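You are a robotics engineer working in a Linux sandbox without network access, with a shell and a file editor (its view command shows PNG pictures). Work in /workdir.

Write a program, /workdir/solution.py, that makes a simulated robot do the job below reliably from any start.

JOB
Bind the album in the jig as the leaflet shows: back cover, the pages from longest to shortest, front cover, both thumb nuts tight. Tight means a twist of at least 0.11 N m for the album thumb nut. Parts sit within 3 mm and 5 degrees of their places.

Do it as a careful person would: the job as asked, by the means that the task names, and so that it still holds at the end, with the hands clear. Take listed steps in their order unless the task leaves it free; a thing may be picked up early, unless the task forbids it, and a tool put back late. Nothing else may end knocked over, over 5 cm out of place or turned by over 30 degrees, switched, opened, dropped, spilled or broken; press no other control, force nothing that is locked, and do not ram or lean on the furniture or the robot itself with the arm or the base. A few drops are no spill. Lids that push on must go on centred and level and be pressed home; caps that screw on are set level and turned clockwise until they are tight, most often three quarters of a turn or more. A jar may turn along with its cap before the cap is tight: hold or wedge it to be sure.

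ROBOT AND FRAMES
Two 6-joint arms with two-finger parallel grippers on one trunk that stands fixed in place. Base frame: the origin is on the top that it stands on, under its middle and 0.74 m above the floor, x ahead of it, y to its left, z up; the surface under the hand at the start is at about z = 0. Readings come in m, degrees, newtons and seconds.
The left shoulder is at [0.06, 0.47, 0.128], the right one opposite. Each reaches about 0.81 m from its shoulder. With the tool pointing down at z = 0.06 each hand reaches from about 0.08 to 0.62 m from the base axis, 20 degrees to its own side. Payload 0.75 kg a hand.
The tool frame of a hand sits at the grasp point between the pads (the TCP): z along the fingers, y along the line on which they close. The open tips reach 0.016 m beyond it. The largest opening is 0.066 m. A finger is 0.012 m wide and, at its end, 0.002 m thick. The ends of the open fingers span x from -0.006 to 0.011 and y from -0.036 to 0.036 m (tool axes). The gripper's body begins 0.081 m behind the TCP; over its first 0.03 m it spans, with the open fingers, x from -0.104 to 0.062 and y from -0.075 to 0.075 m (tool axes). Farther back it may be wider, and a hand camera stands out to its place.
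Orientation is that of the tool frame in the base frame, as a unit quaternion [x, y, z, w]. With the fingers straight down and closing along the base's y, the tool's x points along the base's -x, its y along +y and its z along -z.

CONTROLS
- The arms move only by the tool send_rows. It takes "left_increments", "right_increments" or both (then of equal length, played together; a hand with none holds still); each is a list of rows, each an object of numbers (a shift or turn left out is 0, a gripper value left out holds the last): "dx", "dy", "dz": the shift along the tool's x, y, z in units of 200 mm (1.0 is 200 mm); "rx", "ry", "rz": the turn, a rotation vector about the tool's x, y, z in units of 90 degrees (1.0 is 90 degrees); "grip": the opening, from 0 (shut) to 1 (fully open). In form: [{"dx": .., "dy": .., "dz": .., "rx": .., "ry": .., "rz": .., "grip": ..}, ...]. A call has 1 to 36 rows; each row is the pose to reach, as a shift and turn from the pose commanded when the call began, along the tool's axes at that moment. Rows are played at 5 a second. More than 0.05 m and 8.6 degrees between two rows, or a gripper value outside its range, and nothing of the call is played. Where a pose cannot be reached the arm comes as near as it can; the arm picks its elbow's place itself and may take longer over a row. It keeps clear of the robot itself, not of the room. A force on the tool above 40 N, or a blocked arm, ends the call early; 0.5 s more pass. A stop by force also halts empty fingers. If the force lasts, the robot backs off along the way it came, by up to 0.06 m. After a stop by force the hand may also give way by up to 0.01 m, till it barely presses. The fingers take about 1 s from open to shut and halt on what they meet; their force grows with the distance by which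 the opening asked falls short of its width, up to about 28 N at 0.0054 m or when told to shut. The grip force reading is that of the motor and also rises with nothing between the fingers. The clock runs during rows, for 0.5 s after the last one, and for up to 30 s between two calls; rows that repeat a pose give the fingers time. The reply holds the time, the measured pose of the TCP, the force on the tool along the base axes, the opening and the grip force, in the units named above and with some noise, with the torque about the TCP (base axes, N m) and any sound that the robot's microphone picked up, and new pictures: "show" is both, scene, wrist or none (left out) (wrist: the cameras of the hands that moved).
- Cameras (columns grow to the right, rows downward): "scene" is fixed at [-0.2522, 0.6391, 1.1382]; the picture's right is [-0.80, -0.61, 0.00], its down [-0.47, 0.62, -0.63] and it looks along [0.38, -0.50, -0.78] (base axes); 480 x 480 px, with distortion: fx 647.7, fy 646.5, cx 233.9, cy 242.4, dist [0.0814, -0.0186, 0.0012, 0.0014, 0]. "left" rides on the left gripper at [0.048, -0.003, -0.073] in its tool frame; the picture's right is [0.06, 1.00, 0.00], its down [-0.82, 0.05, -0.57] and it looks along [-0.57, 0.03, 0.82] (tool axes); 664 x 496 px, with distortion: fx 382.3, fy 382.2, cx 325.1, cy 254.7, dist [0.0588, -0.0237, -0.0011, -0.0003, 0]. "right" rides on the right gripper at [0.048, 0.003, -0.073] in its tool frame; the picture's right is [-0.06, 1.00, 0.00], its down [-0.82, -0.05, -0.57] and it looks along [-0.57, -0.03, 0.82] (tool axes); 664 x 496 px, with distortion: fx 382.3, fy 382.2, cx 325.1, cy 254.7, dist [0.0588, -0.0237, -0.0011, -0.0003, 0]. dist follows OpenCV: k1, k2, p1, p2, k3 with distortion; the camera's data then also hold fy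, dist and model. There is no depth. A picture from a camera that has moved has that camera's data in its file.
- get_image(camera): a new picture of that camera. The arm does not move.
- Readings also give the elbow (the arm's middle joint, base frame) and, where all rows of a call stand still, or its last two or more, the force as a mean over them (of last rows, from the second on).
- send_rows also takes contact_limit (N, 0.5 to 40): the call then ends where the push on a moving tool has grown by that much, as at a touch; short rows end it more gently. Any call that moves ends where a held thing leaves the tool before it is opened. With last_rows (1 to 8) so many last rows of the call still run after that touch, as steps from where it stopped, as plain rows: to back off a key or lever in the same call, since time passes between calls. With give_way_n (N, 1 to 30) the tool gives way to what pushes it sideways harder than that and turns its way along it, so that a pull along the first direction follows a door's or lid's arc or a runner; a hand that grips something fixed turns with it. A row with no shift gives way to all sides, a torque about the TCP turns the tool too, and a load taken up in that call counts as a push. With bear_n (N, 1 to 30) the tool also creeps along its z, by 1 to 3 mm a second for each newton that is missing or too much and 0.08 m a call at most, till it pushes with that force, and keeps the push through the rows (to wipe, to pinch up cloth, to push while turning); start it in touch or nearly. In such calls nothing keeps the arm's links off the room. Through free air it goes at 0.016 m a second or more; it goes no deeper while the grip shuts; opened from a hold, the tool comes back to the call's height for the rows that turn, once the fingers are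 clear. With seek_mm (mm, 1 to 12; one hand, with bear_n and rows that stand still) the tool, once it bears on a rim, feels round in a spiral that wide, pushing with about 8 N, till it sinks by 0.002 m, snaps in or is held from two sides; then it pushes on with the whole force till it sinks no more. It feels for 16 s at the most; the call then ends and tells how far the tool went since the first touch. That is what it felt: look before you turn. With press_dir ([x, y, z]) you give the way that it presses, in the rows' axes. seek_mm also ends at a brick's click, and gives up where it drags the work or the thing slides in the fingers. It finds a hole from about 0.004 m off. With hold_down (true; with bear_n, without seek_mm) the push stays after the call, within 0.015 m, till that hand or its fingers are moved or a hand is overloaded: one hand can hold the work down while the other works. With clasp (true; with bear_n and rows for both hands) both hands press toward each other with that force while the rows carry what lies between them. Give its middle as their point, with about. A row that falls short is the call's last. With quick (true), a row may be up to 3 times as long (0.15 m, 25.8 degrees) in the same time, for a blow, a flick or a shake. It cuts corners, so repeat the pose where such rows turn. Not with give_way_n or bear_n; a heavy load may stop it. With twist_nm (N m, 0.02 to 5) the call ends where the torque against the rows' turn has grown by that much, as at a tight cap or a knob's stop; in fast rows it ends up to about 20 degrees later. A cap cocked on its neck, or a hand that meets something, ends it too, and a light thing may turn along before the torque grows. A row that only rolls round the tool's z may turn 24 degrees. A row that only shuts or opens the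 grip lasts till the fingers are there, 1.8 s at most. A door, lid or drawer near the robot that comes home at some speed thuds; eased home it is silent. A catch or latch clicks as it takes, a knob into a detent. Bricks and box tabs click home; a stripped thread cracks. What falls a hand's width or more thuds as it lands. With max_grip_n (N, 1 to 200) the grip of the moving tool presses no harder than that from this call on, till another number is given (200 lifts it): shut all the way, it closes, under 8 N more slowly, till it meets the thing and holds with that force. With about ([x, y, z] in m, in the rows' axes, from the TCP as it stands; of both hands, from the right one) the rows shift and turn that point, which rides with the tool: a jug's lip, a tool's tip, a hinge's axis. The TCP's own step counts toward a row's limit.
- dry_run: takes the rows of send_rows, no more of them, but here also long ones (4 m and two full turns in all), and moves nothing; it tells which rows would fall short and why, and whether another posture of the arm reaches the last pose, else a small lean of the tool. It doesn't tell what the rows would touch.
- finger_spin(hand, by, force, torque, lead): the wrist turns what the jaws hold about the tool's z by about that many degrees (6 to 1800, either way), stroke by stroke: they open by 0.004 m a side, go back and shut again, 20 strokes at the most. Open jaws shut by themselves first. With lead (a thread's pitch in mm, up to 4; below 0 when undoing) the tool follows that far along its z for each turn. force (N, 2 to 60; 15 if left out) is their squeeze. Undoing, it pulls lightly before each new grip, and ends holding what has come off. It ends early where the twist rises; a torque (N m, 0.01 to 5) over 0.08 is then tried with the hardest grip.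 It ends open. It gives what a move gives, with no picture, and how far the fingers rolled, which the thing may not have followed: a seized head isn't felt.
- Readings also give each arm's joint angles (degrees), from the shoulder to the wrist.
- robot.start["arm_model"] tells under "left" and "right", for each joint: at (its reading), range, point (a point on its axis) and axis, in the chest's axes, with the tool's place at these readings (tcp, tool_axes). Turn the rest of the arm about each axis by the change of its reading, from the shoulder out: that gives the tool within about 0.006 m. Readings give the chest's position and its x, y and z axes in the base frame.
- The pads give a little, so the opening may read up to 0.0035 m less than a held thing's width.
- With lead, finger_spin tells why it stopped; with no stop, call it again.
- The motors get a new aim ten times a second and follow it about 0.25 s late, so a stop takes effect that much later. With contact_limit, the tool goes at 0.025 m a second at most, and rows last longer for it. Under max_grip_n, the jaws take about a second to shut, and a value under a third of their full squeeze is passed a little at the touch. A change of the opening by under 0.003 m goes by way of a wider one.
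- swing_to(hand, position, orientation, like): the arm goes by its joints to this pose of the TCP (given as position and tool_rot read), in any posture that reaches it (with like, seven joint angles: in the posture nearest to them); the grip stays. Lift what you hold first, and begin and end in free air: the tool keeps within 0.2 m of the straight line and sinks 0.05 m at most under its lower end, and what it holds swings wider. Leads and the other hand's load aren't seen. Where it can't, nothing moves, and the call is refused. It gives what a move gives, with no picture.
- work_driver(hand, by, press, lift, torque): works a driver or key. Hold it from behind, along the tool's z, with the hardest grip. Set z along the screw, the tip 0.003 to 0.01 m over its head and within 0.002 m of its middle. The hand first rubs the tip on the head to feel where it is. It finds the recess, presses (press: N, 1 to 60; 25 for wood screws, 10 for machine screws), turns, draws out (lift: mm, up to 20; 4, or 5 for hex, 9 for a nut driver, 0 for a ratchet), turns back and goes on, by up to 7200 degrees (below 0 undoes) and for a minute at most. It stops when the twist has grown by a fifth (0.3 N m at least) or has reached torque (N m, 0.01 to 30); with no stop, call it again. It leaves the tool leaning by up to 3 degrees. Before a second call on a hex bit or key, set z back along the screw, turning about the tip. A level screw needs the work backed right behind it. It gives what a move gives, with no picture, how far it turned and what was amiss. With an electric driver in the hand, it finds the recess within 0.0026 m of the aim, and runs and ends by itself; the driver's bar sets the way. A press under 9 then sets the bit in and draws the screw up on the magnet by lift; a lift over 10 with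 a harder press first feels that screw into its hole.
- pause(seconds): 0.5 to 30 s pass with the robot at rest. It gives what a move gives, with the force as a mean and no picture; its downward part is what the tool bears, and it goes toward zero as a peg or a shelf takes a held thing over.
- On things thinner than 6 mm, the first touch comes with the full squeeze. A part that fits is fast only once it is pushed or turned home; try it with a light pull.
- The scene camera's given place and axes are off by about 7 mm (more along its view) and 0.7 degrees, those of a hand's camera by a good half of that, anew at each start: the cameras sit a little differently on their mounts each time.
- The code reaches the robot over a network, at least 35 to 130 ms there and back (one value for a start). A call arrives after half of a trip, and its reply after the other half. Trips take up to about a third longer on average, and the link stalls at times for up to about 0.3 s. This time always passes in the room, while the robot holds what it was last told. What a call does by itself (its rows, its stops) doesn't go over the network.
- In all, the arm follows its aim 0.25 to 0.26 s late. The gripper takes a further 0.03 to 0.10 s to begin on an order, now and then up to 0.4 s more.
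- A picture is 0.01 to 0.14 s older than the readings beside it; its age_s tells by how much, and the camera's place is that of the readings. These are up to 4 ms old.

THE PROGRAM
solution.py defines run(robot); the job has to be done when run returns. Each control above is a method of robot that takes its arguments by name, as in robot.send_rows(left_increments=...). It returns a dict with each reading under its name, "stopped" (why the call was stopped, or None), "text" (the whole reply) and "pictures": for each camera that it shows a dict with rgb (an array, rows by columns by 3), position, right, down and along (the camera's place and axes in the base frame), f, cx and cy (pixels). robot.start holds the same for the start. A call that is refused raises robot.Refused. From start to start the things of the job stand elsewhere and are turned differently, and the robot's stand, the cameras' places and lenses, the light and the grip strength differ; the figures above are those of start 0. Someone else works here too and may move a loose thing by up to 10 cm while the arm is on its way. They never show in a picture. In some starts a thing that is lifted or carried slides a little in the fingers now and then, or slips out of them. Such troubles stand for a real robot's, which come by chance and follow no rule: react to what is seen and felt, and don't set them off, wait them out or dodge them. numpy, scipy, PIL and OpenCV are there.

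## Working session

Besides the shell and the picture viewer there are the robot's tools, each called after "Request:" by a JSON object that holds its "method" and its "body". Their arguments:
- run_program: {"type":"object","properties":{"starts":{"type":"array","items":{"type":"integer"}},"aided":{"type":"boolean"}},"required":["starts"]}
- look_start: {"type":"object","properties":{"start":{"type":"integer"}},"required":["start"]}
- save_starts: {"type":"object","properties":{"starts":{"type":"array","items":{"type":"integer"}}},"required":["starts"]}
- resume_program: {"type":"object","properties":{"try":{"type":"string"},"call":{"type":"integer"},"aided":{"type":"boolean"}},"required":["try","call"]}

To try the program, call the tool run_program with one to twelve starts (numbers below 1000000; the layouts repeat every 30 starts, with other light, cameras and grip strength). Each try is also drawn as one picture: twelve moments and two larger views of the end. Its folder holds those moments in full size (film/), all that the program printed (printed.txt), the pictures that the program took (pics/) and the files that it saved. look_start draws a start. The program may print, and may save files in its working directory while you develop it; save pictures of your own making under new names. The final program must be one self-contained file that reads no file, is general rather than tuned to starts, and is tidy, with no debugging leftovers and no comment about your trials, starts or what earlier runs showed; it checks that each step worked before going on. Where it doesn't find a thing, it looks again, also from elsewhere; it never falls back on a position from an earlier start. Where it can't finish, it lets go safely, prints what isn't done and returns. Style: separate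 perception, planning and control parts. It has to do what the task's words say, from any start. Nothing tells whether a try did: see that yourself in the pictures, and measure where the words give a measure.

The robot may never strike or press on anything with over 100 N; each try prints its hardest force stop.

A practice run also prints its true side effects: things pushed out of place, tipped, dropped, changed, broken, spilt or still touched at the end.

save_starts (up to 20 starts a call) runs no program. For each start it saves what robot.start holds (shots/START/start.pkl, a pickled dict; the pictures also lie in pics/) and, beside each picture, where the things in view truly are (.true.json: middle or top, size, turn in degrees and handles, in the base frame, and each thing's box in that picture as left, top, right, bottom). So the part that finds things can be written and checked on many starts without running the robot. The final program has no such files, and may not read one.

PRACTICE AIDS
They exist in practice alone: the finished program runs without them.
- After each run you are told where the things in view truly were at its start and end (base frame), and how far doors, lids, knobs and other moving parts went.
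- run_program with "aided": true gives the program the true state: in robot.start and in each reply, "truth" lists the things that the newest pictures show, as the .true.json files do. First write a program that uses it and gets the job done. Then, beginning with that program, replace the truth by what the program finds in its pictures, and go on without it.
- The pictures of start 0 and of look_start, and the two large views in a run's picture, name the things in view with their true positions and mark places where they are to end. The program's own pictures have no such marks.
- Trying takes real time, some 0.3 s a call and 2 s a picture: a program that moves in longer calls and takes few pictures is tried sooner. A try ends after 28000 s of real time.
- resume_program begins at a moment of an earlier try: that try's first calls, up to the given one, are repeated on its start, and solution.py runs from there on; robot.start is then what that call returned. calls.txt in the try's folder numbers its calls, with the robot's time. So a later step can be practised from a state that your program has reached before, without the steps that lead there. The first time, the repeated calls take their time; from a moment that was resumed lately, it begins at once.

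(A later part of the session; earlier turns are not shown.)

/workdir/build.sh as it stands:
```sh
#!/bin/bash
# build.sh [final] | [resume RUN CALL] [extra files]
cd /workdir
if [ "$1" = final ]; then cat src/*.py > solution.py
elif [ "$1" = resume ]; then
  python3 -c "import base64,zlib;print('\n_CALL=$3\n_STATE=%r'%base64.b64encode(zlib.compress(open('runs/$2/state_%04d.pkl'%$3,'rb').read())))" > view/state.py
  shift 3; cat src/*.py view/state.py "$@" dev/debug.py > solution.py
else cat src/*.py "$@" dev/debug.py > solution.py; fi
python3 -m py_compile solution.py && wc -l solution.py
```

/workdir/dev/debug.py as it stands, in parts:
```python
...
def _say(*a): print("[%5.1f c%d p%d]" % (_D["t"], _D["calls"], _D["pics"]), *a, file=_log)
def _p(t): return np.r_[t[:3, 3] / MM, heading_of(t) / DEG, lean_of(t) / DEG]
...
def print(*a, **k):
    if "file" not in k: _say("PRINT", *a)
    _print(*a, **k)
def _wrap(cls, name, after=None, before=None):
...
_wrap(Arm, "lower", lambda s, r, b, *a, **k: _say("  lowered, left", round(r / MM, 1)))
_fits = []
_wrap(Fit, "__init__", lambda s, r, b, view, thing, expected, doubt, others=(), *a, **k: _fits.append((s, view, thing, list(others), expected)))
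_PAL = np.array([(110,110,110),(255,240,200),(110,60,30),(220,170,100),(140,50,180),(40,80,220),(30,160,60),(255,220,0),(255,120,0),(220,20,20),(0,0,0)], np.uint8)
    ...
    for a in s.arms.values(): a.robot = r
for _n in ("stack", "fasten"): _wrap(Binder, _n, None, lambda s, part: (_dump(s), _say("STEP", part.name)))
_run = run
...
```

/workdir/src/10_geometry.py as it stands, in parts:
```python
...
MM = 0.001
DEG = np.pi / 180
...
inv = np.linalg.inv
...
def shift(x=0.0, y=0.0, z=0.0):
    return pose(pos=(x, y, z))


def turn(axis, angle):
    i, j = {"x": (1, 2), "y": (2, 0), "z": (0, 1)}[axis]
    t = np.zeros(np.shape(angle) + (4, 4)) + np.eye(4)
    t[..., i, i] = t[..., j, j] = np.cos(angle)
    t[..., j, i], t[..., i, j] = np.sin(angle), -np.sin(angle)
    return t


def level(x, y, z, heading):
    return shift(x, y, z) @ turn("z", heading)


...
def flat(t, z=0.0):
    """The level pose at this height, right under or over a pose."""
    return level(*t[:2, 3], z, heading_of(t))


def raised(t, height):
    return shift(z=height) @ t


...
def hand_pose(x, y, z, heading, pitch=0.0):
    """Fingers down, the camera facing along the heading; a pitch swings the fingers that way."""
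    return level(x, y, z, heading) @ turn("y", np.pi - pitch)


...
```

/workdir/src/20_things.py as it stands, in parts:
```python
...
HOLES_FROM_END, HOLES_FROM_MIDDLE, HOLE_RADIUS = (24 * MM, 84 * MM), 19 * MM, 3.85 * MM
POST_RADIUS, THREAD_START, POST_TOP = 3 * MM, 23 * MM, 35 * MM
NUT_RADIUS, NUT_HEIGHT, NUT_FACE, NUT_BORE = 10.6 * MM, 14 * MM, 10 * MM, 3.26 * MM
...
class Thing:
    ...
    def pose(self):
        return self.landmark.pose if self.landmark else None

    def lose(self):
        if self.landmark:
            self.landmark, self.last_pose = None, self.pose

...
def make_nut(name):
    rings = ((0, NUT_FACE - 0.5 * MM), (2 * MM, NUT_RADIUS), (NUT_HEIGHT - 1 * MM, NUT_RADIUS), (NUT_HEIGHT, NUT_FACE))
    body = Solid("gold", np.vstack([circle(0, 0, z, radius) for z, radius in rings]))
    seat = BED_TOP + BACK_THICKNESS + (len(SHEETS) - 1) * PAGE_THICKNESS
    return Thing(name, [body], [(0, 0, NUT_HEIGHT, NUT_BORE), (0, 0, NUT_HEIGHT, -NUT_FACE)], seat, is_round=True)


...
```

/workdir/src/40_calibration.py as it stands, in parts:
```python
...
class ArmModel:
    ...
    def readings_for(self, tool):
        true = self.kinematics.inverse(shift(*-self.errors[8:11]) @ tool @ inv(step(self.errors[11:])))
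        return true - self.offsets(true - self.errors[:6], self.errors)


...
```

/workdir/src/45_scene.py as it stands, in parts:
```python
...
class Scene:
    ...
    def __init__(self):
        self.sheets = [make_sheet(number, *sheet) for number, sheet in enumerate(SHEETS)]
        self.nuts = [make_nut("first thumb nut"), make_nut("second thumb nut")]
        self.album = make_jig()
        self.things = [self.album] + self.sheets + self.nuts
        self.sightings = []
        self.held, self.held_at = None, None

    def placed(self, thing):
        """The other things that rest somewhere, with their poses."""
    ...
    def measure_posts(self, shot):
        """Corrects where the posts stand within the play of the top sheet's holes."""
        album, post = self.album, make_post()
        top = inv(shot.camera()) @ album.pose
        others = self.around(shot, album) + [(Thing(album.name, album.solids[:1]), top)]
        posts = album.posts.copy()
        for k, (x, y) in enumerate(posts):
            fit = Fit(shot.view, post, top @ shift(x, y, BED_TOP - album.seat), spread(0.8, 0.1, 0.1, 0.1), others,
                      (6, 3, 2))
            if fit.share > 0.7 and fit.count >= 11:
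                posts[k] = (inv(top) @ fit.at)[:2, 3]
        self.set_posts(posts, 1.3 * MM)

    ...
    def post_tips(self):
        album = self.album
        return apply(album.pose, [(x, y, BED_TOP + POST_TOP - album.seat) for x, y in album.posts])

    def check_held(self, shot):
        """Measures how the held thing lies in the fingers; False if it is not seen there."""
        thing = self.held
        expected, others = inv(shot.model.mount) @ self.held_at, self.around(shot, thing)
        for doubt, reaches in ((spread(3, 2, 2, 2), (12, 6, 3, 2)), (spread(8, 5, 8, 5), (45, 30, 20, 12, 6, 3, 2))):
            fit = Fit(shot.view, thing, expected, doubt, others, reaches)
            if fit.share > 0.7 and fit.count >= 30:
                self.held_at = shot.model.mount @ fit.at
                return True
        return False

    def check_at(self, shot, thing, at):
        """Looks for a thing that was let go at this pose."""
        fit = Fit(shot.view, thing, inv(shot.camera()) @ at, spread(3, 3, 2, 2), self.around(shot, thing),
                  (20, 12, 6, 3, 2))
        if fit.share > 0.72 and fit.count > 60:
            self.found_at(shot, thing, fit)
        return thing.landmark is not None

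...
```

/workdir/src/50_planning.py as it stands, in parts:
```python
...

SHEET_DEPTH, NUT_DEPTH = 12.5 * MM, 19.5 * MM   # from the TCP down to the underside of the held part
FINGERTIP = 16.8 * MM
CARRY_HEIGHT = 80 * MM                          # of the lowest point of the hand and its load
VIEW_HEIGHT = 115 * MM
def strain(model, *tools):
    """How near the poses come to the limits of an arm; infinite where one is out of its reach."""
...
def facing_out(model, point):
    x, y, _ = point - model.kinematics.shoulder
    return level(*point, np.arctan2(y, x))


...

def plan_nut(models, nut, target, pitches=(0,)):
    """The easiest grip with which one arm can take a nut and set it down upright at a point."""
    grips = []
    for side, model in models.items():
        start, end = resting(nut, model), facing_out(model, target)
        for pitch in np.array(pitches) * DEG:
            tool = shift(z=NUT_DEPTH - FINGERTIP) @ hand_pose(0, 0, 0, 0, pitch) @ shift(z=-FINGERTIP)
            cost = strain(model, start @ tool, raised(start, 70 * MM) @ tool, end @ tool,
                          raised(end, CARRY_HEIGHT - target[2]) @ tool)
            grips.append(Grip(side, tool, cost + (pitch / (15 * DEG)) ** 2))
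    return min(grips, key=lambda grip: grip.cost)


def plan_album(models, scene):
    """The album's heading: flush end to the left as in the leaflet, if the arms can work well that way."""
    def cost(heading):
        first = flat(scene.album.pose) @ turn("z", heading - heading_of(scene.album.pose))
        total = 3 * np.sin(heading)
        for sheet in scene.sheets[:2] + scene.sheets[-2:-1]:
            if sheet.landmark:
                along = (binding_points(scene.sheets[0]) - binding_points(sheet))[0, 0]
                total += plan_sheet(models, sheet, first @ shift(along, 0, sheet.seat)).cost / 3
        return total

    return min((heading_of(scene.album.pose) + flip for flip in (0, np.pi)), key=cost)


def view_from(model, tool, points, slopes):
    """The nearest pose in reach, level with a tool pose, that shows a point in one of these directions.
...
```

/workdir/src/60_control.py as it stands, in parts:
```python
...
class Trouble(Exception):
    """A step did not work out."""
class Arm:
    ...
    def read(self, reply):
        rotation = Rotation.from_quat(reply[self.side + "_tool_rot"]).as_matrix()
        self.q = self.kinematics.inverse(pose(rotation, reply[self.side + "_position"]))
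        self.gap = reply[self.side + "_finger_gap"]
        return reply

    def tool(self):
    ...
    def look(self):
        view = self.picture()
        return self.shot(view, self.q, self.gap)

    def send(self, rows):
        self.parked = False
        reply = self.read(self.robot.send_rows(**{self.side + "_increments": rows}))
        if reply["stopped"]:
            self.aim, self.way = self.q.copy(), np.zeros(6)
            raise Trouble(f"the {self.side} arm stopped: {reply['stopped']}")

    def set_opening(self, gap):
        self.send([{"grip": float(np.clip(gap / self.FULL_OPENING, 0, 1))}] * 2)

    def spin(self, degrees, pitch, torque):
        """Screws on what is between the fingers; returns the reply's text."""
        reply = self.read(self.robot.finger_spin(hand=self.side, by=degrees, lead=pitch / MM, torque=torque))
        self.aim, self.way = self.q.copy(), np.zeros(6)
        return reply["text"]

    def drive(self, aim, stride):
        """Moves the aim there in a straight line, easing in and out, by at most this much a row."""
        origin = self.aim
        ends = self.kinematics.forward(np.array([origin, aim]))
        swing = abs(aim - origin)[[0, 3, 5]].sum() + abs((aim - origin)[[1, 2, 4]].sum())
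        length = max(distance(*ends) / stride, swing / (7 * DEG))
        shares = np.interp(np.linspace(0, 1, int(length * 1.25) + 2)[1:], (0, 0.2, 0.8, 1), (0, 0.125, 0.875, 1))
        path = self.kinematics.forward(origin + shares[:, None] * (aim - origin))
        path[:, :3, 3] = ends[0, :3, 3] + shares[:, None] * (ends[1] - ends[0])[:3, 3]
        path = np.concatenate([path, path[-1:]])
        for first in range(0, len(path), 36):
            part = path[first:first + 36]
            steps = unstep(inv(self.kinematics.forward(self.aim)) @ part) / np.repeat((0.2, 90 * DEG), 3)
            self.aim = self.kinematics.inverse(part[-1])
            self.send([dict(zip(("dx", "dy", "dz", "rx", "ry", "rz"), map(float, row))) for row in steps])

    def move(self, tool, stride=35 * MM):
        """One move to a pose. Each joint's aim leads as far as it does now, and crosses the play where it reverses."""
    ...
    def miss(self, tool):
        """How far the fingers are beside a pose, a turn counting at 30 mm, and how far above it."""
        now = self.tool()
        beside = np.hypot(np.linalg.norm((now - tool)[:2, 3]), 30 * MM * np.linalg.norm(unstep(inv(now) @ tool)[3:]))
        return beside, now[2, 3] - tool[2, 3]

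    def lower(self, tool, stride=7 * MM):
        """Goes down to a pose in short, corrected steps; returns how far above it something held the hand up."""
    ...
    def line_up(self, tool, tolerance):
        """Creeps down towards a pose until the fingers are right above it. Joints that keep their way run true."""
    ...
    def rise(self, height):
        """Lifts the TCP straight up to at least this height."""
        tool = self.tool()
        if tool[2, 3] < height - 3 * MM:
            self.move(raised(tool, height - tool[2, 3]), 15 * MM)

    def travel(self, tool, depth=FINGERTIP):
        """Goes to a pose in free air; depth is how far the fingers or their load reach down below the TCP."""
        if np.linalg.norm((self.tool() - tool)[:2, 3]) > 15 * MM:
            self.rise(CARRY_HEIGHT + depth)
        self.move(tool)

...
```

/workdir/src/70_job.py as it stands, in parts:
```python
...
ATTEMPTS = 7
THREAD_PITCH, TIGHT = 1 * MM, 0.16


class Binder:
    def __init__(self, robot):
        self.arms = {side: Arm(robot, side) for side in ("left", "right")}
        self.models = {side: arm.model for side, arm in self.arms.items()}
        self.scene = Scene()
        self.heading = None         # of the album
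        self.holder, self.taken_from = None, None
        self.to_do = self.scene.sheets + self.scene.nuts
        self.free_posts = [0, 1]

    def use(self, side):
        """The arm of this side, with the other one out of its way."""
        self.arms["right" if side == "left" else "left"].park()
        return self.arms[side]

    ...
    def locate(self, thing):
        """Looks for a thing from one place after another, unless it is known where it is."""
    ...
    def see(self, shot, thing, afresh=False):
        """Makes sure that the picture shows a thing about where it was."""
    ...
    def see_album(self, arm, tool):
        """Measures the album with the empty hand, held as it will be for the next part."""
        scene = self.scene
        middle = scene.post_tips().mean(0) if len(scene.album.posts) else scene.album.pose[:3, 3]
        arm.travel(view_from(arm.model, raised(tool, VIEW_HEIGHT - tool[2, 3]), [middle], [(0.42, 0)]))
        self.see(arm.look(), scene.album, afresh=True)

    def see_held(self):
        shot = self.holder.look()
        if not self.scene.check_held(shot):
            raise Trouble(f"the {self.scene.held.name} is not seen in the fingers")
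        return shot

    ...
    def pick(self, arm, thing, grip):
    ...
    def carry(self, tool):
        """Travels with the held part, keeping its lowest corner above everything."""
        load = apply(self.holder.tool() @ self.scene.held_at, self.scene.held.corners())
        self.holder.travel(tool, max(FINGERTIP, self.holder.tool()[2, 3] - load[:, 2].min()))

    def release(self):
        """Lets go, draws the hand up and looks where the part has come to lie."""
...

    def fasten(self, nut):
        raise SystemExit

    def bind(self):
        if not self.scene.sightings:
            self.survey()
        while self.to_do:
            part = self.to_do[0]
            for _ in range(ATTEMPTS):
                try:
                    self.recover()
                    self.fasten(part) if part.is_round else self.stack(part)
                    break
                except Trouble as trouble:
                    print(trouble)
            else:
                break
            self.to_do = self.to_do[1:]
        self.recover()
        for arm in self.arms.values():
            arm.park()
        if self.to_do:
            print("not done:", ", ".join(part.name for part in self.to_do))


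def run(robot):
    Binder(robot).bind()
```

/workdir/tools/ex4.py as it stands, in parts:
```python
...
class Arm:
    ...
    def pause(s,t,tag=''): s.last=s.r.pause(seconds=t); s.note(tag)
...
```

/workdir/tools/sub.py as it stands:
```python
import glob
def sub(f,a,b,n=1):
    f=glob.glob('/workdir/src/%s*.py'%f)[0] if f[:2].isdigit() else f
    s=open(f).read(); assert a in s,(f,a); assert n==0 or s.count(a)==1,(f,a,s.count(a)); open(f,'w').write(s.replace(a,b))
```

Request:
{"method": "resume_program", "body": {"try": "019_start19", "call": 568, "aided": true}}

```text
start 19: the program ran to its end; ended at 909 s after 127 calls; force stops 0; side effects: none; picture: runs/021_start19/film.png
truly, at the start (base frame, m): binding jig middle [0.285, -0.08, 0.013], turned -90.0 degrees; album back cover middle [0.31, 0.097, 0.034], turned -6.0 degrees; album page middle [0.324, -0.398, 0.018], turned -4.0 degrees; album page middle [0.334, -0.246, 0.018], turned -4.0 degrees; album page middle [0.335, 0.323, 0.018], turned -6.0 degrees; album page middle [0.319, -0.473, 0.018], turned -4.0 degrees; album page middle [0.329, -0.322, 0.018], turned -4.0 degrees; album page middle [0.318, 0.172, 0.018], turned -6.0 degrees; album front cover middle [0.326, 0.248, 0.018], turned -6.0 degrees; album thumb nut middle [0.193, 0.148, 0.013], turned -96.0 degrees; album thumb nut middle [0.21, -0.276, 0.013], turned -94.0 degrees; second album board middle [0.302, -0.358, 0.008], turned -94.0 degrees; album leaflet middle [0.567, -0.065, 0.133], turned -87.0 degrees; first album board middle [0.297, 0.213, 0.008], turned -96.0 degrees
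truly, at the end (base frame, m): binding jig middle [0.282, -0.081, 0.013], turned -90.0 degrees; album back cover middle [0.282, -0.08, 0.04], turned -90.0 degrees; album page middle [0.282, -0.077, 0.029], turned -90.0 degrees; album page middle [0.282, -0.072, 0.031], turned -90.0 degrees; album page middle [0.283, -0.067, 0.034], turned -89.0 degrees; album page middle [0.283, -0.061, 0.037], turned -90.0 degrees; album page middle [0.282, -0.056, 0.04], turned -90.0 degrees; album page middle [0.282, -0.051, 0.043], turned -90.0 degrees; album front cover middle [0.282, -0.046, 0.046], turned -91.0 degrees; album thumb nut middle [0.193, 0.148, 0.013], turned -96.0 degrees; album thumb nut middle [0.301, -0.076, 0.055], turned 14.0 degrees; album leaflet middle [0.567, -0.065, 0.133], turned -87.0 degrees; second album board middle [0.301, -0.357, 0.008], turned -94.0 degrees; first album board middle [0.297, 0.213, 0.008], turned -96.0 degrees
Traceback (most recent call last):
  File "solution.py", line 1549, in run
    try: _run(_Robot(robot))
         ~~~~^^^^^^^^^^^^^^^
  File "solution.py", line 1546, in _run
    b.bind()
    ~~~~~~^^
  File "solution.py", line 1347, in bind
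    self.fasten(part) if part.is_round else self.stack(part)
    ~~~~~~~~~~~^^^^^^
  File "solution.py", line 1468, in new
    r = old(self, *a, **k)
  File "solution.py", line 1446, in _fasten
    raise SystemExit
SystemExit
```

```bash
cd /workdir/runs/021_start19 && cut -c1-230 log.txt | grep -v -E "opening|File|~~|\^\^" | head -70
```

```text
[  0.0 c568 p0] STEP first thumb nut
[798.9 c569 p0] roll -275.6463223499311 q6 -134.20 lag -1.14 tz 0.211 [318.41 -81.89  65.15   9.42   0.7 ] F [5.5, 0.8, 4.0] gap 0.0324
[799.9 c571 p1] nut 0.92 55 [304.35 -75.94  48.73   0.14   0.53] in hand [-13.05  -8.3   16.23] cover 0.98 [285.85 -46.99  45.11 -89.91   2.39] rel [28.98 18.59  2.8 ]
[801.1 c572 p1]   move r to [304.35 -75.94  67.2    9.42   0.  ] err [ 9.23 -7.43  0.36 -0.01  0.9   1.15] F [15.6, 9.2, 3.0]
[802.1 c573 p1]   move r to [304.35 -75.94  67.2    9.42   0.  ] err [ 9.14 -6.52  0.62 -0.76  0.16  1.27] F [7.2, -7.9, 5.0]
[803.6 c574 p1] settled [10.02 -4.32  0.15] [3.1, 0.4, 1.9]
[804.7 c576 p2] nut 0.97 68 [300.55 -76.24  50.43   0.01   2.44] in hand [-13.43  -6.13  16.47] cover 0.55 [285.82 -45.73  46.94 -91.02   1.24] rel [30.19 15.33  3.73]
[804.7 c577 p3] [{'name': 'binding jig', 'centre': [0.282, -0.081, 0.013], 'size': [0.2, 0.084, 0.027], 'yaw': -90.0, 'tilt': 0, 'foot_top_z': [0.0, 0.027]}, {'name': 'album back cover', 'centre': [0.28, -0.081, 0.041], 'size': [0
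[807.8 c579 p3] send_rows {'twist_nm': 0.07} STOPPED stopped in row 3 (right hand): the held thing left the tool; the commanded pose is now the measured one
[807.8 c579 p3]    TEXT ['stopped in row 3 (right hand): the held thing left the tool; the commanded pose is now the measured one']
[807.8 c579 p3] roll 270 q6 -80.81 lag 0.00 tz 0.064 [317.13 -85.21  66.1  -43.43   1.95] F [-1.5, -3.2, -0.3] gap 0.0
[808.8 c580 p3]   move r to [300.55 -76.24  67.2  -43.43   0.  ] err [14.6  -9.69  0.63  0.39  1.15  1.09] F [9.1, 3.9, 1.6]
[809.7 c581 p3]   move r to [300.55 -76.24  67.2  -43.43   0.  ] err [14.1  -9.49  1.13  0.45  1.    1.35] F [11.2, -3.4, 1.5]
[811.0 c582 p3] settled [14.1  -9.4   1.34] [5.2, -2.8, 0.8]
[813.9 c584 p3] roll -54.87358048409335 q6 -134.54 lag -0.31 tz 0.102 [299.76 -76.15  68.93  11.25   0.41] F [-0.5, -0.6, -0.3] gap 0.0318
[815.0 c586 p4] nut 0.84 49 [303.72 -75.01  48.76   0.07   0.89] in hand [ 4.15 -0.21 20.17] cover 0.99 [284.89 -44.89  44.72 -91.13   0.34] rel [29.73 19.39  4.16]
[816.2 c587 p4]   move r to [303.72 -75.01  67.2   11.25   0.  ] err [-0.74 -0.56 -1.47  0.29 -0.23 -0.47] F [-4.8, -6.0, -0.6]
[817.1 c588 p4]   move r to [303.72 -75.01  67.2   11.25   0.  ] err [ 0.26  0.34 -0.56  0.29 -0.23 -0.47] F [-4.9, -6.3, 0.2]
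[818.1 c589 p4] settled [ 1.04  0.94 -0.55] [3.0, 4.1, -0.2]
[819.1 c591 p5] nut 0.93 56 [303.61 -75.07  48.8   -0.03   0.45] in hand [-1.27  0.89 17.84] cover 0.98 [285.08 -45.12  44.9  -91.15   0.33] rel [29.56 19.1   4.06]
[821.6 c593 p5] roll 10 q6 -125.46 lag 0.85 tz -0.129 [305.33 -74.78  66.35   2.06   0.32] F [3.0, 1.7, 0.2] gap 0.0203
[824.8 c597 p6]    tz -0.122 [('g jig', -90.0, [0.282, -0.081, 0.013], 0), ('cover', -90.0, [0.281, -0.08, 0.04], 0), ('b nut', -96.0, [0.193, 0.148, 0.013], 0), ('b nut', -156.0, [0.3, -0.076, 0.056], 0)]
[825.9 c598 p6] roll 10 q6 -115.41 lag 0.81 tz -0.149 [305.13 -75.2   66.34  -8.14   0.23] F [4.9, 5.5, 2.7] gap 0.0203
[829.1 c602 p7]    tz -0.145 [('g jig', -90.0, [0.282, -0.081, 0.013], 0), ('cover', -90.0, [0.281, -0.08, 0.039], 0), ('b nut', -96.0, [0.193, 0.148, 0.013], 0), ('b nut', -166.0, [0.3, -0.076, 0.056], 0)]
[830.2 c603 p7] roll 10 q6 -105.51 lag 0.91 tz -0.079 [305.03 -75.51  66.34 -18.05   0.32] F [2.2, 2.7, 0.5] gap 0.0203
[833.4 c607 p8]    tz -0.092 [('g jig', -90.0, [0.282, -0.081, 0.013], 0), ('cover', -90.0, [0.281, -0.08, 0.04], 0), ('b nut', -96.0, [0.193, 0.148, 0.013], 0), ('b nut', -176.0, [0.3, -0.076, 0.056], 0)]
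[834.6 c608 p8] roll 10 q6 -95.48 lag 0.88 tz -0.119 [305.25 -75.73  66.44 -28.07   0.36] F [-0.2, -1.5, 0.4] gap 0.0203
[837.8 c612 p9]    tz -0.138 [('g jig', -90.0, [0.282, -0.081, 0.013], 0), ('cover', -90.0, [0.281, -0.08, 0.04], 0), ('b nut', -96.0, [0.193, 0.148, 0.013], 0), ('b nut', 174.0, [0.3, -0.076, 0.055], 0)]
[838.9 c613 p9] roll 10 q6 -84.95 lag 0.34 tz -0.059 [305.58 -75.94  66.44 -38.55   0.55] F [2.3, 0.0, 0.0] gap 0.0203
[842.1 c617 p10]    tz -0.049 [('g jig', -90.0, [0.282, -0.081, 0.013], 0), ('cover', -90.0, [0.282, -0.08, 0.04], 0), ('b nut', -96.0, [0.193, 0.148, 0.013], 0), ('b nut', 164.0, [0.301, -0.076, 0.055], 0)]
[843.2 c618 p10] roll 10 q6 -75.06 lag 0.45 tz -0.101 [305.22 -76.16  66.33 -48.39   0.61] F [0.6, -0.5, 1.0] gap 0.0203
[846.4 c622 p11]    tz -0.101 [('g jig', -90.0, [0.282, -0.081, 0.013], 0), ('cover', -90.0, [0.282, -0.08, 0.04], 0), ('b nut', -96.0, [0.193, 0.148, 0.013], 0), ('b nut', 154.0, [0.301, -0.076, 0.055], 0)]
[847.6 c623 p11] roll 10 q6 -65.64 lag 1.03 tz -0.128 [304.69 -76.41  66.12 -57.93   0.45] F [-3.0, -6.0, 0.8] gap 0.0203
[850.8 c627 p12]    tz -0.107 [('g jig', -90.0, [0.282, -0.081, 0.013], 0), ('cover', -90.0, [0.281, -0.08, 0.04], 0), ('b nut', -96.0, [0.193, 0.148, 0.013], 0), ('b nut', 144.0, [0.3, -0.076, 0.055], 0)]
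[851.9 c628 p12] roll 10 q6 -55.09 lag 0.48 tz -0.102 [304.85 -76.44  66.22 -68.3    0.75] F [-1.8, -3.7, -0.1] gap 0.0203
[855.1 c632 p13]    tz -0.105 [('g jig', -90.0, [0.282, -0.081, 0.013], 0), ('cover', -90.0, [0.282, -0.08, 0.04], 0), ('b nut', -96.0, [0.193, 0.148, 0.013], 0), ('b nut', 134.0, [0.301, -0.076, 0.056], 0)]
[856.2 c633 p13] roll 10 q6 -44.99 lag 0.39 tz -0.101 [304.73 -76.61  66.12 -78.48   0.7 ] F [-2.4, -3.8, 0.7] gap 0.0203
[859.4 c637 p14]    tz -0.095 [('g jig', -90.0, [0.282, -0.081, 0.013], 0), ('cover', -90.0, [0.282, -0.08, 0.04], 0), ('b nut', -96.0, [0.193, 0.148, 0.013], 0), ('b nut', 123.0, [0.301, -0.076, 0.055], 0)]
[860.6 c638 p14] roll 10 q6 -35.23 lag 0.62 tz -0.114 [304.52 -76.58  66.01 -88.23   0.78] F [2.0, -0.5, 1.2] gap 0.0203
[863.7 c642 p15]    tz -0.117 [('g jig', -90.0, [0.282, -0.081, 0.013], 0), ('cover', -90.0, [0.282, -0.08, 0.04], 0), ('b nut', -96.0, [0.193, 0.148, 0.013], 0), ('b nut', 114.0, [0.301, -0.076, 0.055], 0)]
[864.9 c643 p15] roll 10 q6 -25.25 lag 0.64 tz -0.123 [304.4  -76.57  66.31 -98.21   0.85] F [-3.7, -5.1, 0.6] gap 0.0203
[868.1 c647 p16]    tz -0.082 [('g jig', -90.0, [0.282, -0.081, 0.013], 0), ('cover', -90.0, [0.282, -0.08, 0.04], 0), ('b nut', -96.0, [0.193, 0.148, 0.013], 0), ('b nut', 104.0, [0.301, -0.076, 0.055], 0)]
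[869.2 c648 p16] roll 10 q6 -15.52 lag 0.91 tz -0.133 [ 304.29  -76.48   66.22 -107.98    0.77] F [0.3, -0.8, 1.9] gap 0.0203
[872.4 c652 p17]    tz -0.112 [('g jig', -90.0, [0.282, -0.081, 0.013], 0), ('cover', -90.0, [0.282, -0.08, 0.04], 0), ('b nut', -96.0, [0.193, 0.148, 0.013], 0), ('b nut', 94.0, [0.301, -0.076, 0.055], 0)]
[873.5 c653 p17] roll 10 q6 -5.23 lag 0.62 tz -0.113 [ 303.87  -76.29   66.11 -118.22    0.84] F [-3.1, -5.7, 0.3] gap 0.0202
[876.7 c657 p18]    tz -0.102 [('g jig', -90.0, [0.282, -0.081, 0.013], 0), ('cover', -90.0, [0.282, -0.08, 0.04], 0), ('b nut', -96.0, [0.193, 0.148, 0.013], 0), ('b nut', 84.0, [0.301, -0.076, 0.055], 0)]
[877.8 c658 p18] roll 10 q6 4.43 lag 0.96 tz -0.161 [ 303.66  -76.03   66.11 -127.98    0.84] F [0.2, -0.2, 2.3] gap 0.0202
[881.0 c662 p19]    tz -0.124 [('g jig', -90.0, [0.282, -0.081, 0.013], 0), ('cover', -90.0, [0.282, -0.08, 0.04], 0), ('b nut', -96.0, [0.193, 0.148, 0.013], 0), ('b nut', 74.0, [0.301, -0.076, 0.055], 0)]
[882.2 c663 p19] roll 10 q6 14.33 lag 1.07 tz -0.122 [ 303.34  -75.98   66.2  -137.93    0.81] F [-3.7, -5.7, -0.5] gap 0.0202
[885.4 c667 p20]    tz -0.110 [('g jig', -90.0, [0.282, -0.081, 0.013], 0), ('cover', -90.0, [0.282, -0.08, 0.04], 0), ('b nut', -96.0, [0.193, 0.148, 0.013], 0), ('b nut', 64.0, [0.301, -0.076, 0.055], 0)]
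[886.6 c668 p20] roll 10 q6 24.54 lag 0.85 tz -0.143 [ 303.19  -75.63   66.21 -148.01    0.94] F [-3.0, -5.6, 0.2] gap 0.0202
[889.8 c672 p21]    tz -0.114 [('g jig', -90.0, [0.282, -0.081, 0.013], 0), ('cover', -90.0, [0.282, -0.08, 0.04], 0), ('b nut', -96.0, [0.193, 0.148, 0.013], 0), ('b nut', 54.0, [0.301, -0.076, 0.055], 0)]
[890.9 c673 p21] roll 10 q6 34.61 lag 0.78 tz -0.103 [ 303.04  -75.3    66.21 -158.07    0.87] F [-1.1, -2.0, 1.2] gap 0.0202
[894.1 c677 p22]    tz -0.113 [('g jig', -90.0, [0.282, -0.081, 0.013], 0), ('cover', -90.0, [0.282, -0.08, 0.04], 0), ('b nut', -96.0, [0.193, 0.148, 0.013], 0), ('b nut', 44.0, [0.301, -0.076, 0.055], 0)]
[895.3 c678 p22] roll 10 q6 44.77 lag 0.62 tz -0.112 [ 302.98  -74.97   66.21 -168.17    0.91] F [-2.3, -4.0, 0.0] gap 0.0202
[898.4 c682 p23]    tz -0.086 [('g jig', -90.0, [0.282, -0.081, 0.013], 0), ('cover', -90.0, [0.282, -0.08, 0.04], 0), ('b nut', -96.0, [0.193, 0.148, 0.013], 0), ('b nut', 34.0, [0.301, -0.076, 0.055], 0)]
[899.6 c683 p23] roll 10 q6 54.29 lag 1.10 tz -0.141 [ 303.31  -74.55   66.02 -177.71    0.85] F [-0.9, -0.6, 1.0] gap 0.0202
[902.8 c687 p24]    tz -0.118 [('g jig', -90.0, [0.282, -0.081, 0.013], 0), ('cover', -90.0, [0.282, -0.08, 0.04], 0), ('b nut', -96.0, [0.193, 0.148, 0.013], 0), ('b nut', 24.0, [0.301, -0.076, 0.055], 0)]
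[903.9 c688 p24] roll 10 q6 64.34 lag 1.05 tz -0.081 [303.32 -74.35  65.83 172.2    0.68] F [-0.7, -0.5, 0.1] gap 0.0202
[907.1 c692 p25]    tz -0.118 [('g jig', -90.0, [0.282, -0.081, 0.013], 0), ('cover', -90.0, [0.282, -0.08, 0.04], 0), ('b nut', -96.0, [0.193, 0.148, 0.013], 0), ('b nut', 14.0, [0.301, -0.076, 0.055], 0)]
[909.3 c695 p26] nut 0.93 75 [304.94 -75.23  48.08   0.12   1.84] in hand [-1.2  -0.86 17.97] cover 0.85 [285.77 -45.02  44.65 -91.12   0.05] rel [29.83 19.76  3.42]
[909.3 c695 p26] Traceback (most recent call last):
    try: _run(_Robot(robot))
    b.bind()
    self.fasten(part) if part.is_round else self.stack(part)
    r = old(self, *a, **k)
    raise SystemExit
SystemExit

[909.3 c695 p26] cal left [ 1.04  0.39 -0.11 -3.66 -0.89 -3.62  0.07 -0.1 ] [-0.03 -1.21  1.78 -0.39 -0.   -0.2 ] [-0.16  0.29  0.04] mount [ 49.38  -1.81 -69.42] white [  0.02  -0.01 182.33]
```

```bash
cd /workdir && ls view | head -50; python3 - <<'EOF'
import cv2,glob,numpy as np
best=[]
for f in glob.glob('/workdir/runs/0*/pics/*.png')[:0]: pass
im=cv2.imread('/workdir/runs/020_start19/film/11_863s.png'); print(im.shape)
EOF
```

```text
S_005_start19.pkl
a.png
e0_lboard.png
e10_backtop.png
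e11_backside.png
e12_lboard.png
e13_nut.png
e1_leaf.png
e2_leaf2.png
e3_jigtop.png
e4_jigside.png
e5_jigend.png
e6_jigend2.png
e7_jigend3.png
e8_jiglow.png
g1.png
g2.png
g3.png
g4.png
g5.png
g6.png
jigT.pkl
m.png
src_v1
state.py
(400, 640, 3)
```

View /workdir/view/e2_leaf2.png

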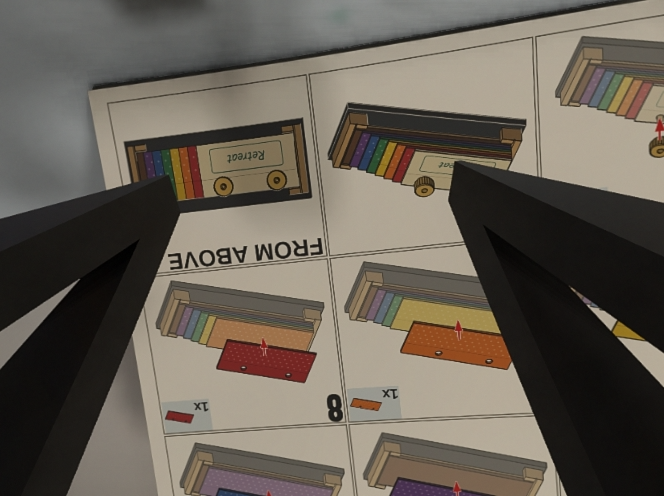

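```bash
cd /workdir && python3 - <<'EOF'
exec(open('/workdir/tools/sub.py').read())
sub('20','POST_RADIUS, THREAD_START, POST_TOP = 3 * MM, 23 * MM, 35 * MM','POST_RADIUS, THREAD_START, POST_TOP, THREAD_PITCH = 3 * MM, 23 * MM, 35 * MM, 1 * MM')
sub('45','''        self.held, self.held_at = None, None
''','''        self.held, self.held_at = None, None
        self.on_post = {}           # for each nut that sits on a post, the number of that post
''')
sub('45','if fit.share > 0.7 and fit.count >= 11:','if fit.share > 0.7 and fit.count >= 11 and np.linalg.norm(fit.at[:3, 3]) < 200 * MM:')
sub('45','''    def check_held(self, shot):''','''    def post_under(self, nut):
        """The number of the post that a nut sits on, or None."""
        if nut.landmark:
            off = nut.pose[:3, 3] - self.post_tips()
            for number, (x, y, z) in enumerate(off):
                if np.hypot(x, y) < 4 * MM and z < -2 * MM:
                    return number
        return None

    def check_held(self, shot):''')
sub('50','SHEET_DEPTH, NUT_DEPTH = 12.5 * MM, 19.5 * MM   #','SHEET_DEPTH, NUT_DEPTH = 12.5 * MM, 21 * MM     #')
sub('50','''def plan_nut(models, nut, target, pitches=(0,)):''','''def plan_nut(models, nut, target):''')
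sub('50','''        for pitch in np.array(pitches) * DEG:
            tool = shift(z=NUT_DEPTH - FINGERTIP) @ hand_pose(0, 0, 0, 0, pitch) @ shift(z=-FINGERTIP)
''','''        for pitch in np.arange(-15, 31, 5) * DEG:
            lead = 8 * MM * max(0, np.sin(pitch))
            tool = hand_pose(0, 0, NUT_DEPTH - FINGERTIP + lead / 2, 0, pitch) @ shift(x=-lead, z=-FINGERTIP)
''')
sub('50','''def plan_album(models, scene):''','''def plan_post(models, scene, nut):
    """The number of the free post that suits a nut best, while the other nut gets the other one."""
    tips = scene.post_tips()
    free = [k for k in (0, 1) if k not in scene.on_post.values()]
    others = [other for other in scene.nuts if other is not nut and other.landmark and len(free) == 2]
    return min(free, key=lambda k: sum(min(plan_nut(models, one, tips[post]).cost, 100)
                                       for one, post in zip([nut] + others, (k, 1 - k))))


def screwing_pose(model, nut, point):
    """Fingers straight down round a nut at this point, clear of the front cover, the wrist in mid-range."""
    return flat(facing_out(model, point), nut.seat) @ hand_pose(0, 0, NUT_DEPTH + 1.5 * MM, 0)


def screwing_side(models, nut, point):
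    """The arm that reaches best to screw a nut down at this point, and its strain."""
    tools = {side: screwing_pose(model, nut, point) for side, model in models.items()}
    return min((strain(models[side], tool, raised(tool, 30 * MM)), side) for side, tool in tools.items())[::-1]


def plan_album(models, scene):''')
sub('60','''        self.gap = reply[self.side + "_finger_gap"]
''','''        self.gap = reply[self.side + "_finger_gap"]
        self.twist = -rotation[:, 2] @ reply[self.side + "_torque"]
''')
s=open('src/60_control.py').read()
a=s.index('    def spin('); b=s.index('    def drive(')
s=s[:a]+'''    def roll(self, angle):
        """Turns the last joint alone, clockwise if the fingers point down; returns the twist against it."""
        count = int(abs(angle) / (23 * DEG)) + 1
        shares = np.r_[np.arange(1, count + 1) / count, 1]
        self.aim = self.aim + np.r_[np.zeros(5), angle * self.kinematics.sense[5]]
        self.way[5] = np.sign(angle * self.kinematics.sense[5])
        self.send([{"rz": float(share * angle / (90 * DEG))} for share in shares])
        return self.twist * np.sign(angle)

    def mean_twist(self, count):
        twists = [self.twist]
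        for _ in range(count - 1):
            self.read(self.robot.pause(seconds=0.5))
            twists.append(self.twist)
        return np.mean(twists)

    def settle(self, tool):
        """Aims right at a pose, with no lead, so that a thing in the fingers can draw them towards it."""
        self.way = np.zeros(6)
        self.drive(self.model.readings_for(tool), 10 * MM)

'''+s[b:]
open('src/60_control.py','w').write(s)
sub('70','''THREAD_PITCH, TIGHT = 1 * MM, 0.16
''','''TIGHT = 0.11                # N m
STROKE = 270 * DEG
''')
sub('70','''        self.free_posts = [0, 1]
''','')
sub('70','''    def fasten(self, nut):
        raise SystemExit
''','''    def fasten(self, nut):
        scene = self.scene
        self.locate(scene.album)
        if nut not in scene.on_post:
            self.locate(nut)
            if scene.post_under(nut) is None:
                self.set_on(nut)
            if scene.post_under(nut) is None:
                raise Trouble(f"the {nut.name} does not sit on a post")
            scene.on_post[nut] = scene.post_under(nut)
        self.tighten(nut)

    def set_on(self, nut):
        """Takes a nut and sets it on the tip of a post."""
        scene = self.scene
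        post = plan_post(self.models, scene, nut)
        grip = plan_nut(self.models, nut, scene.post_tips()[post])
        if not np.isfinite(grip.cost):
            raise Trouble(f"no arm reaches both the {nut.name} and its post")
        arm = self.use(grip.side)

        def place(height):
            """The nut's pose with its underside this high above the tip."""
            return raised(facing_out(arm.model, scene.post_tips()[post]), height)

        def tool(height):
            return place(height) @ pose(grip.tool[:3, :3]) @ shift(*-scene.held_at[:3, 3])

        self.see_album(arm, place(0) @ grip.tool)
        self.pick(arm, nut, grip)
        for _ in range(3):
            self.carry(view_from(arm.model, tool(28 * MM), [scene.post_tips()[post]], [(0.2, 0)]))
            self.see(self.see_held(), scene.album)
            arm.move(tool(27 * MM))
            arm.lower(tool(13 * MM))
            self.see_held()
            arm.line_up(tool(2 * MM), 0.8 * MM)
            arm.lower(tool(-5.5 * MM), 3 * MM)
            self.see_held()
            if (arm.tool() @ scene.held_at - place(0))[2, 3] < -2.5 * MM:
                self.release()
                scene.check_at(arm.look(), nut, place(-4 * MM))
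                return
            print(f"the {nut.name} has missed its post; lifting it again")
            arm.rise(CARRY_HEIGHT + NUT_DEPTH)
            self.see_held()
        raise Trouble(f"the {nut.name} does not go on its post")

    def see_on_post(self, arm, nut):
        """Measures a nut on its post; returns how far it has still to turn."""
        scene = self.scene
        shot = arm.look()
        height = nut.pose[2, 3] if nut.landmark else nut.seat + 3 * MM
        nut.lose()
        if not scene.check_at(shot, nut, level(*scene.post_tips()[scene.on_post[nut]][:2], height, 0)):
            self.see(shot, scene.album)
            del scene.on_post[nut]
            raise Trouble(f"the {nut.name} is not seen on its post")
        return (nut.pose[2, 3] - nut.seat) / THREAD_PITCH * 2 * np.pi

    def tighten(self, nut):
        scene = self.scene
        tip = scene.post_tips()[scene.on_post[nut]]
        side, cost = screwing_side(self.models, nut, tip)
        if not np.isfinite(cost):
            raise Trouble(f"no arm reaches down to the {nut.name}")
        arm = self.use(side)

        def tool():
            return screwing_pose(arm.model, nut, nut.pose[:3, 3]) @ turn("z", -STROKE / 2)

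        arm.travel(raised(screwing_pose(arm.model, nut, tip) @ turn("z", -STROKE / 2), 30 * MM))
        self.see(arm.look(), scene.album)
        arm.set_opening(2 * NUT_RADIUS + 16 * MM)
        self.see_on_post(arm, nut)
        friction = []
        for _ in range(12):
            if arm.miss(tool())[0] > 3 * MM or abs(arm.miss(tool())[1]) > 2.5 * MM:
                if arm.miss(tool())[1] < 15 * MM:
                    arm.move(raised(tool(), 22 * MM))
                arm.line_up(raised(tool(), 2 * MM), 1.5 * MM)
            arm.settle(tool())
            to_go = self.see_on_post(arm, nut)
            arm.set_opening(0)
            if to_go > STROKE + 120 * DEG:
                friction.append(arm.roll(STROKE))
            elif self.wind_up(arm, np.median(friction)):
                arm.set_opening(2 * NUT_RADIUS + 16 * MM)
                self.see_on_post(arm, nut)
                arm.rise(VIEW_HEIGHT)
                return
            arm.set_opening(2 * NUT_RADIUS + 16 * MM)
            friction.append(arm.roll(-STROKE))
        raise Trouble(f"the {nut.name} does not get tight")

    def wind_up(self, arm, friction):
        high = 0
        for _ in range(27):
            arm.roll(10 * DEG)
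            high += arm.mean_twist(3) - friction > 0.08
            if high > 9 or arm.gap < 19 * MM:
                return True
        return False
''')
EOF
cat > dev/nut_test4.py <<'EOF'


def _patch(b):
    s = b.scene; s.on_post = {}
    old = s.held; s.things = [t for t in s.things if not t.is_round]; s.nuts = [make_nut("first thumb nut"), make_nut("second thumb nut")]; s.things += s.nuts
    s.held = s.nuts[0]; b.to_do = list(s.nuts)
    arm, nut = b.release()
    s.check_at(arm.look(), nut, nut.last_pose)
_mt = Arm.mean_twist
def _mean(s, n):
    v = _mt(s, n); _D["hi"] = _D.get("hi", 0) or v > 0.15
    t = (s.robot.get_image(camera=s.side).get("truth") or []) if _D["hi"] else []
    _say("   twist %.3f" % v, [(x["name"][-5:], x["yaw"], x["centre"], x["tilt"]) for x in t if "nut" in x["name"] and x["centre"][2] > 0.04 or "jig" in x["name"] or "back" in x["name"]])
    return v
Arm.mean_twist = _mean
EOF
python3 - <<'EOF'
s=open('/workdir/dev/debug.py').read()
s=s.replace('''_fits = []
''','''_wrap(Arm, "roll", lambda s, r, b, a: _say("  roll %.0f q6 %.1f twist %.3f" % (a / DEG, s.q[5] / DEG, r), _p(s.tool()), "F", _D["last"][s.side + "_ft_force"], "gap", s.gap))
_wrap(Arm, "settle", lambda s, r, b, tool: _say("  settle", (s.tool() - tool)[:3, 3] / MM, "F", _D["last"][s.side + "_ft_force"]))
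_wrap(Binder, "see_on_post", lambda s, r, b, arm, nut: _say("  on post", _p(nut.pose), "to go %.0f" % (r / DEG), "in hand", (inv(arm.tool()) @ nut.pose)[:3, 3] / MM, "off post", (nut.pose[:3, 3] - s.scene.post_tips()[s.scene.on_post[nut]]) / MM))
_fits = []
''')
s=s.replace('for _n in ("stack", "fasten"):','for _n in ("stack", "set_on", "tighten"):')
open('/workdir/dev/debug.py','w').write(s)
EOF
./build.sh resume 018_start19 478 dev/nut_test4.py
```

```text
1635 solution.py
```

Request:
{"method": "resume_program", "body": {"try": "018_start19", "call": 478, "aided": true}}

```text
start 19: the program ran to its end; ended at 798 s after 66 calls; force stops 0; side effects: none; picture: runs/022_start19/film.png
truly, at the start (base frame, m): binding jig middle [0.285, -0.08, 0.013], turned -90.0 degrees; album back cover middle [0.31, 0.097, 0.034], turned -6.0 degrees; album page middle [0.324, -0.398, 0.018], turned -4.0 degrees; album page middle [0.334, -0.246, 0.018], turned -4.0 degrees; album page middle [0.335, 0.323, 0.018], turned -6.0 degrees; album page middle [0.319, -0.473, 0.018], turned -4.0 degrees; album page middle [0.329, -0.322, 0.018], turned -4.0 degrees; album page middle [0.318, 0.172, 0.018], turned -6.0 degrees; album front cover middle [0.326, 0.248, 0.018], turned -6.0 degrees; album thumb nut middle [0.193, 0.148, 0.013], turned -96.0 degrees; album thumb nut middle [0.21, -0.276, 0.013], turned -94.0 degrees; second album board middle [0.302, -0.358, 0.008], turned -94.0 degrees; album leaflet middle [0.567, -0.065, 0.133], turned -87.0 degrees; first album board middle [0.297, 0.213, 0.008], turned -96.0 degrees
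truly, at the end (base frame, m): binding jig middle [0.285, -0.08, 0.013], turned -90.0 degrees; album back cover middle [0.285, -0.08, 0.04], turned -90.0 degrees; album page middle [0.284, -0.077, 0.028], turned -90.0 degrees; album page middle [0.285, -0.072, 0.031], turned -90.0 degrees; album page middle [0.286, -0.067, 0.034], turned -90.0 degrees; album page middle [0.286, -0.062, 0.037], turned -90.0 degrees; album page middle [0.285, -0.057, 0.04], turned -90.0 degrees; album page middle [0.285, -0.051, 0.043], turned -90.0 degrees; album front cover middle [0.285, -0.047, 0.046], turned -90.0 degrees; album thumb nut middle [0.193, 0.148, 0.013], turned -96.0 degrees; album thumb nut middle [0.304, -0.076, 0.061], turned -87.0 degrees; second album board middle [0.301, -0.357, 0.008], turned -94.0 degrees; first album board middle [0.297, 0.213, 0.008], turned -96.0 degrees
the first thumb nut is not seen on its post
the first thumb nut is not seen on its post
the first thumb nut is not seen on its post
the first thumb nut is not seen on its post
the first thumb nut is not seen on its post
the first thumb nut is not seen on its post
the first thumb nut is not seen on its post
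not done: first thumb nut, second thumb nut
```

```bash
cd /workdir/runs/022_start19 && cut -c1-200 log.txt | grep -v -E "opening|File|~~|\^\^|    fit|check_at True|lowered|posts" | head -150
```

```text
[676.8 c480 p0]   move r to [ 307.25  -76.37  115.   -121.98    0.22] err [-0.9  -0.93 -8.97  0.03  0.92 -0.14] F [1.0, 0.7, -3.7]
[679.2 c483 p1] STEP first thumb nut
[685.8 c484 p1]   move r to [307.63 -75.32 100.2   12.91   0.  ] err [ 0.05 -1.12 -0.33 -0.19 -0.14  0.28] F [-0.4, -1.3, 1.5]
[686.8 c486 p2]   noticed [('front cover', array([288.09, -46.19,  44.66, -90.  ,   0.02]))] misfits [1.55]
[690.1 c489 p3]   check_at False
[690.1 c489 p3]   noticed [('front cover', array([288.14, -46.21,  44.65, -89.97,   0.03]))] misfits [1.25]
[690.1 c489 p3] PRINT the first thumb nut is not seen on its post
[696.3 c490 p3]   move r to [ 276.06 -125.96  170.   -122.12    0.  ] err [-2.25 -0.62 -0.09 -0.37  0.05  0.14] F [3.2, 3.9, -1.2]
[697.3 c492 p4]   find first thumb nut pic 4 [308.1  -74.48  52.95   4.22   0.  ]
[697.3 c492 p4] STEP first thumb nut
[703.4 c493 p4]   move r to [307.92 -75.24 100.2   12.88   0.  ] err [ 4.04  1.06  1.74 -0.01  0.37  0.12] F [-3.9, -6.2, -0.4]
[704.5 c495 p5]   noticed [('front cover', array([288.11, -46.24,  44.66, -89.97,   0.03]))] misfits [1.17 2.05]
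[706.9 c498 p6]   check_at False
[706.9 c498 p6]   noticed [('front cover', array([288.12, -46.25,  44.66, -89.94,   0.03]))] misfits [1.04]
[706.9 c498 p6] PRINT the first thumb nut is not seen on its post
[713.0 c499 p6]   move r to [ 275.93 -126.04  170.   -122.11    0.  ] err [-3.46 -0.47  0.03  0.24  0.12 -0.27] F [4.7, 6.5, 2.1]
[714.0 c501 p7]   find first thumb nut pic 7 [308.44 -74.44  52.48   3.48   0.  ]
[714.0 c501 p7] STEP first thumb nut
[720.1 c502 p7]   move r to [307.92 -75.27 100.2   12.88   0.  ] err [ 3.35 -1.25 -0.06 -0.03  0.49  0.34] F [-4.6, -5.9, -0.5]
[721.1 c504 p8]   noticed [('front cover', array([288.15, -46.24,  44.66, -89.94,   0.04]))] misfits [0.76 0.85]
[723.6 c507 p9]   check_at False
[723.6 c507 p9]   noticed [('front cover', array([288.16, -46.24,  44.65, -89.93,   0.04]))] misfits [0.71]
[723.6 c507 p9] PRINT the first thumb nut is not seen on its post
[729.8 c508 p9]   move r to [ 275.89 -126.01  170.   -122.1     0.  ] err [-3.32 -0.9  -2.    0.17  0.99 -0.52] F [4.1, 5.4, -1.4]
[730.8 c510 p10]   find first thumb nut pic 10 [308.11 -74.94  52.54   3.36   0.  ]
[730.8 c510 p10] STEP first thumb nut
[736.8 c511 p10]   move r to [307.96 -75.25 100.2   12.88   0.  ] err [2.91 1.11 1.66 0.34 0.31 0.34] F [-4.3, -5.5, -1.4]
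[737.8 c513 p11]   noticed [('front cover', array([288.17, -46.23,  44.65, -89.93,   0.04]))] misfits [1.05 2.01]
[740.2 c516 p12]   check_at False
[740.2 c516 p12]   noticed [('front cover', array([288.17, -46.23,  44.64, -89.93,   0.05]))] misfits [1.14]
[740.2 c516 p12] PRINT the first thumb nut is not seen on its post
[746.3 c517 p12]   move r to [ 275.81 -126.04  170.   -122.09    0.  ] err [-2.27 -0.98 -1.2   0.31 -0.23 -0.46] F [4.2, 7.5, 0.8]
[747.4 c519 p13]   find first thumb nut pic 13 [308.11 -74.85  52.63   3.3    0.  ]
[747.4 c519 p13] STEP first thumb nut
[753.4 c520 p13]   move r to [307.98 -75.24 100.2   12.87   0.  ] err [2.57 1.1  1.08 0.21 0.54 0.69] F [-4.1, -5.0, -0.3]
[754.4 c522 p14]   noticed [('front cover', array([288.17, -46.22,  44.64, -89.92,   0.05]))] misfits [1.06]
[756.7 c525 p15]   check_at False
[756.7 c525 p15]   noticed [('front cover', array([288.17, -46.22,  44.63, -89.92,   0.05]))] misfits [1.15]
[756.7 c525 p15] PRINT the first thumb nut is not seen on its post
[762.8 c526 p15]   move r to [ 276.22 -125.65  170.   -122.11    0.  ] err [-1.45 -0.57 -1.64 -0.1   0.58 -0.63] F [4.0, 6.4, 0.3]
[763.8 c528 p16]   find first thumb nut pic 16 [308.12 -74.81  52.88   2.79   0.  ]
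[763.8 c528 p16] STEP first thumb nut
[769.8 c529 p16]   move r to [307.98 -75.22 100.2   12.88   0.  ] err [1.24 1.48 1.31 0.1  0.65 0.33] F [-3.0, -5.2, -0.3]
[770.8 c531 p17]   noticed [('front cover', array([288.17, -46.22,  44.63, -89.91,   0.06]))] misfits [0.45]
[773.2 c534 p18]   check_at False
[773.2 c534 p18]   noticed [('front cover', array([288.17, -46.22,  44.63, -89.91,   0.06]))] misfits [0.66]
[773.2 c534 p18] PRINT the first thumb nut is not seen on its post
[779.3 c535 p18]   move r to [ 276.22 -125.62  170.   -122.11    0.  ] err [-1.25 -2.51 -1.52 -0.05  0.23  0.04] F [4.2, 5.9, 1.4]
[780.3 c537 p19]   find first thumb nut pic 19 [308.2  -74.52  52.97   4.88   0.  ]
[780.3 c537 p19] STEP first thumb nut
[786.3 c538 p19]   move r to [307.99 -75.23 100.2   12.87   0.  ] err [ 0.94  1.19  0.29 -0.1   0.29  0.33] F [-4.2, -7.2, -0.6]
[787.4 c540 p20]   noticed [('front cover', array([288.14, -46.22,  44.63, -89.9 ,   0.06]))] misfits [0.41 2.78]
[789.7 c543 p21]   check_at False
[789.7 c543 p21]   noticed [('front cover', array([288.14, -46.22,  44.63, -89.9 ,   0.06]))] misfits [0.57]
[789.7 c543 p21] PRINT the first thumb nut is not seen on its post
[797.8 c544 p21]   move r to [ 280. -470.  200.  180.    0.] err [-5.02  3.97 -3.53 -1.5   0.05 -0.42] F [0.6, 0.6, -3.4]
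[797.8 c544 p21] PRINT not done: first thumb nut, second thumb nut
[797.8 c544 p21] cal left [ 1.05  0.39 -0.1  -3.66 -0.88 -3.61  0.07 -0.11] [-0.03 -1.32  1.82 -0.4  -0.   -0.16] [-0.15  0.29  0.04] mount [ 49.38  -1.81 -69.42] white [  0.02  -0.01 182.33]
[797.8 c544 p21] cal right [ 0.01  0.08 -0.03 -0.24 -0.7   1.77 -0.07 -0.16] [ 0.03  1.32  0.1  -0.72 -0.06 -1.23] [0.41 0.05 0.02] mount [ 43.68   5.99 -66.51] white [ -0.    -0.01 151.67]
[797.8 c544 p21] cpu 7.609153956
```

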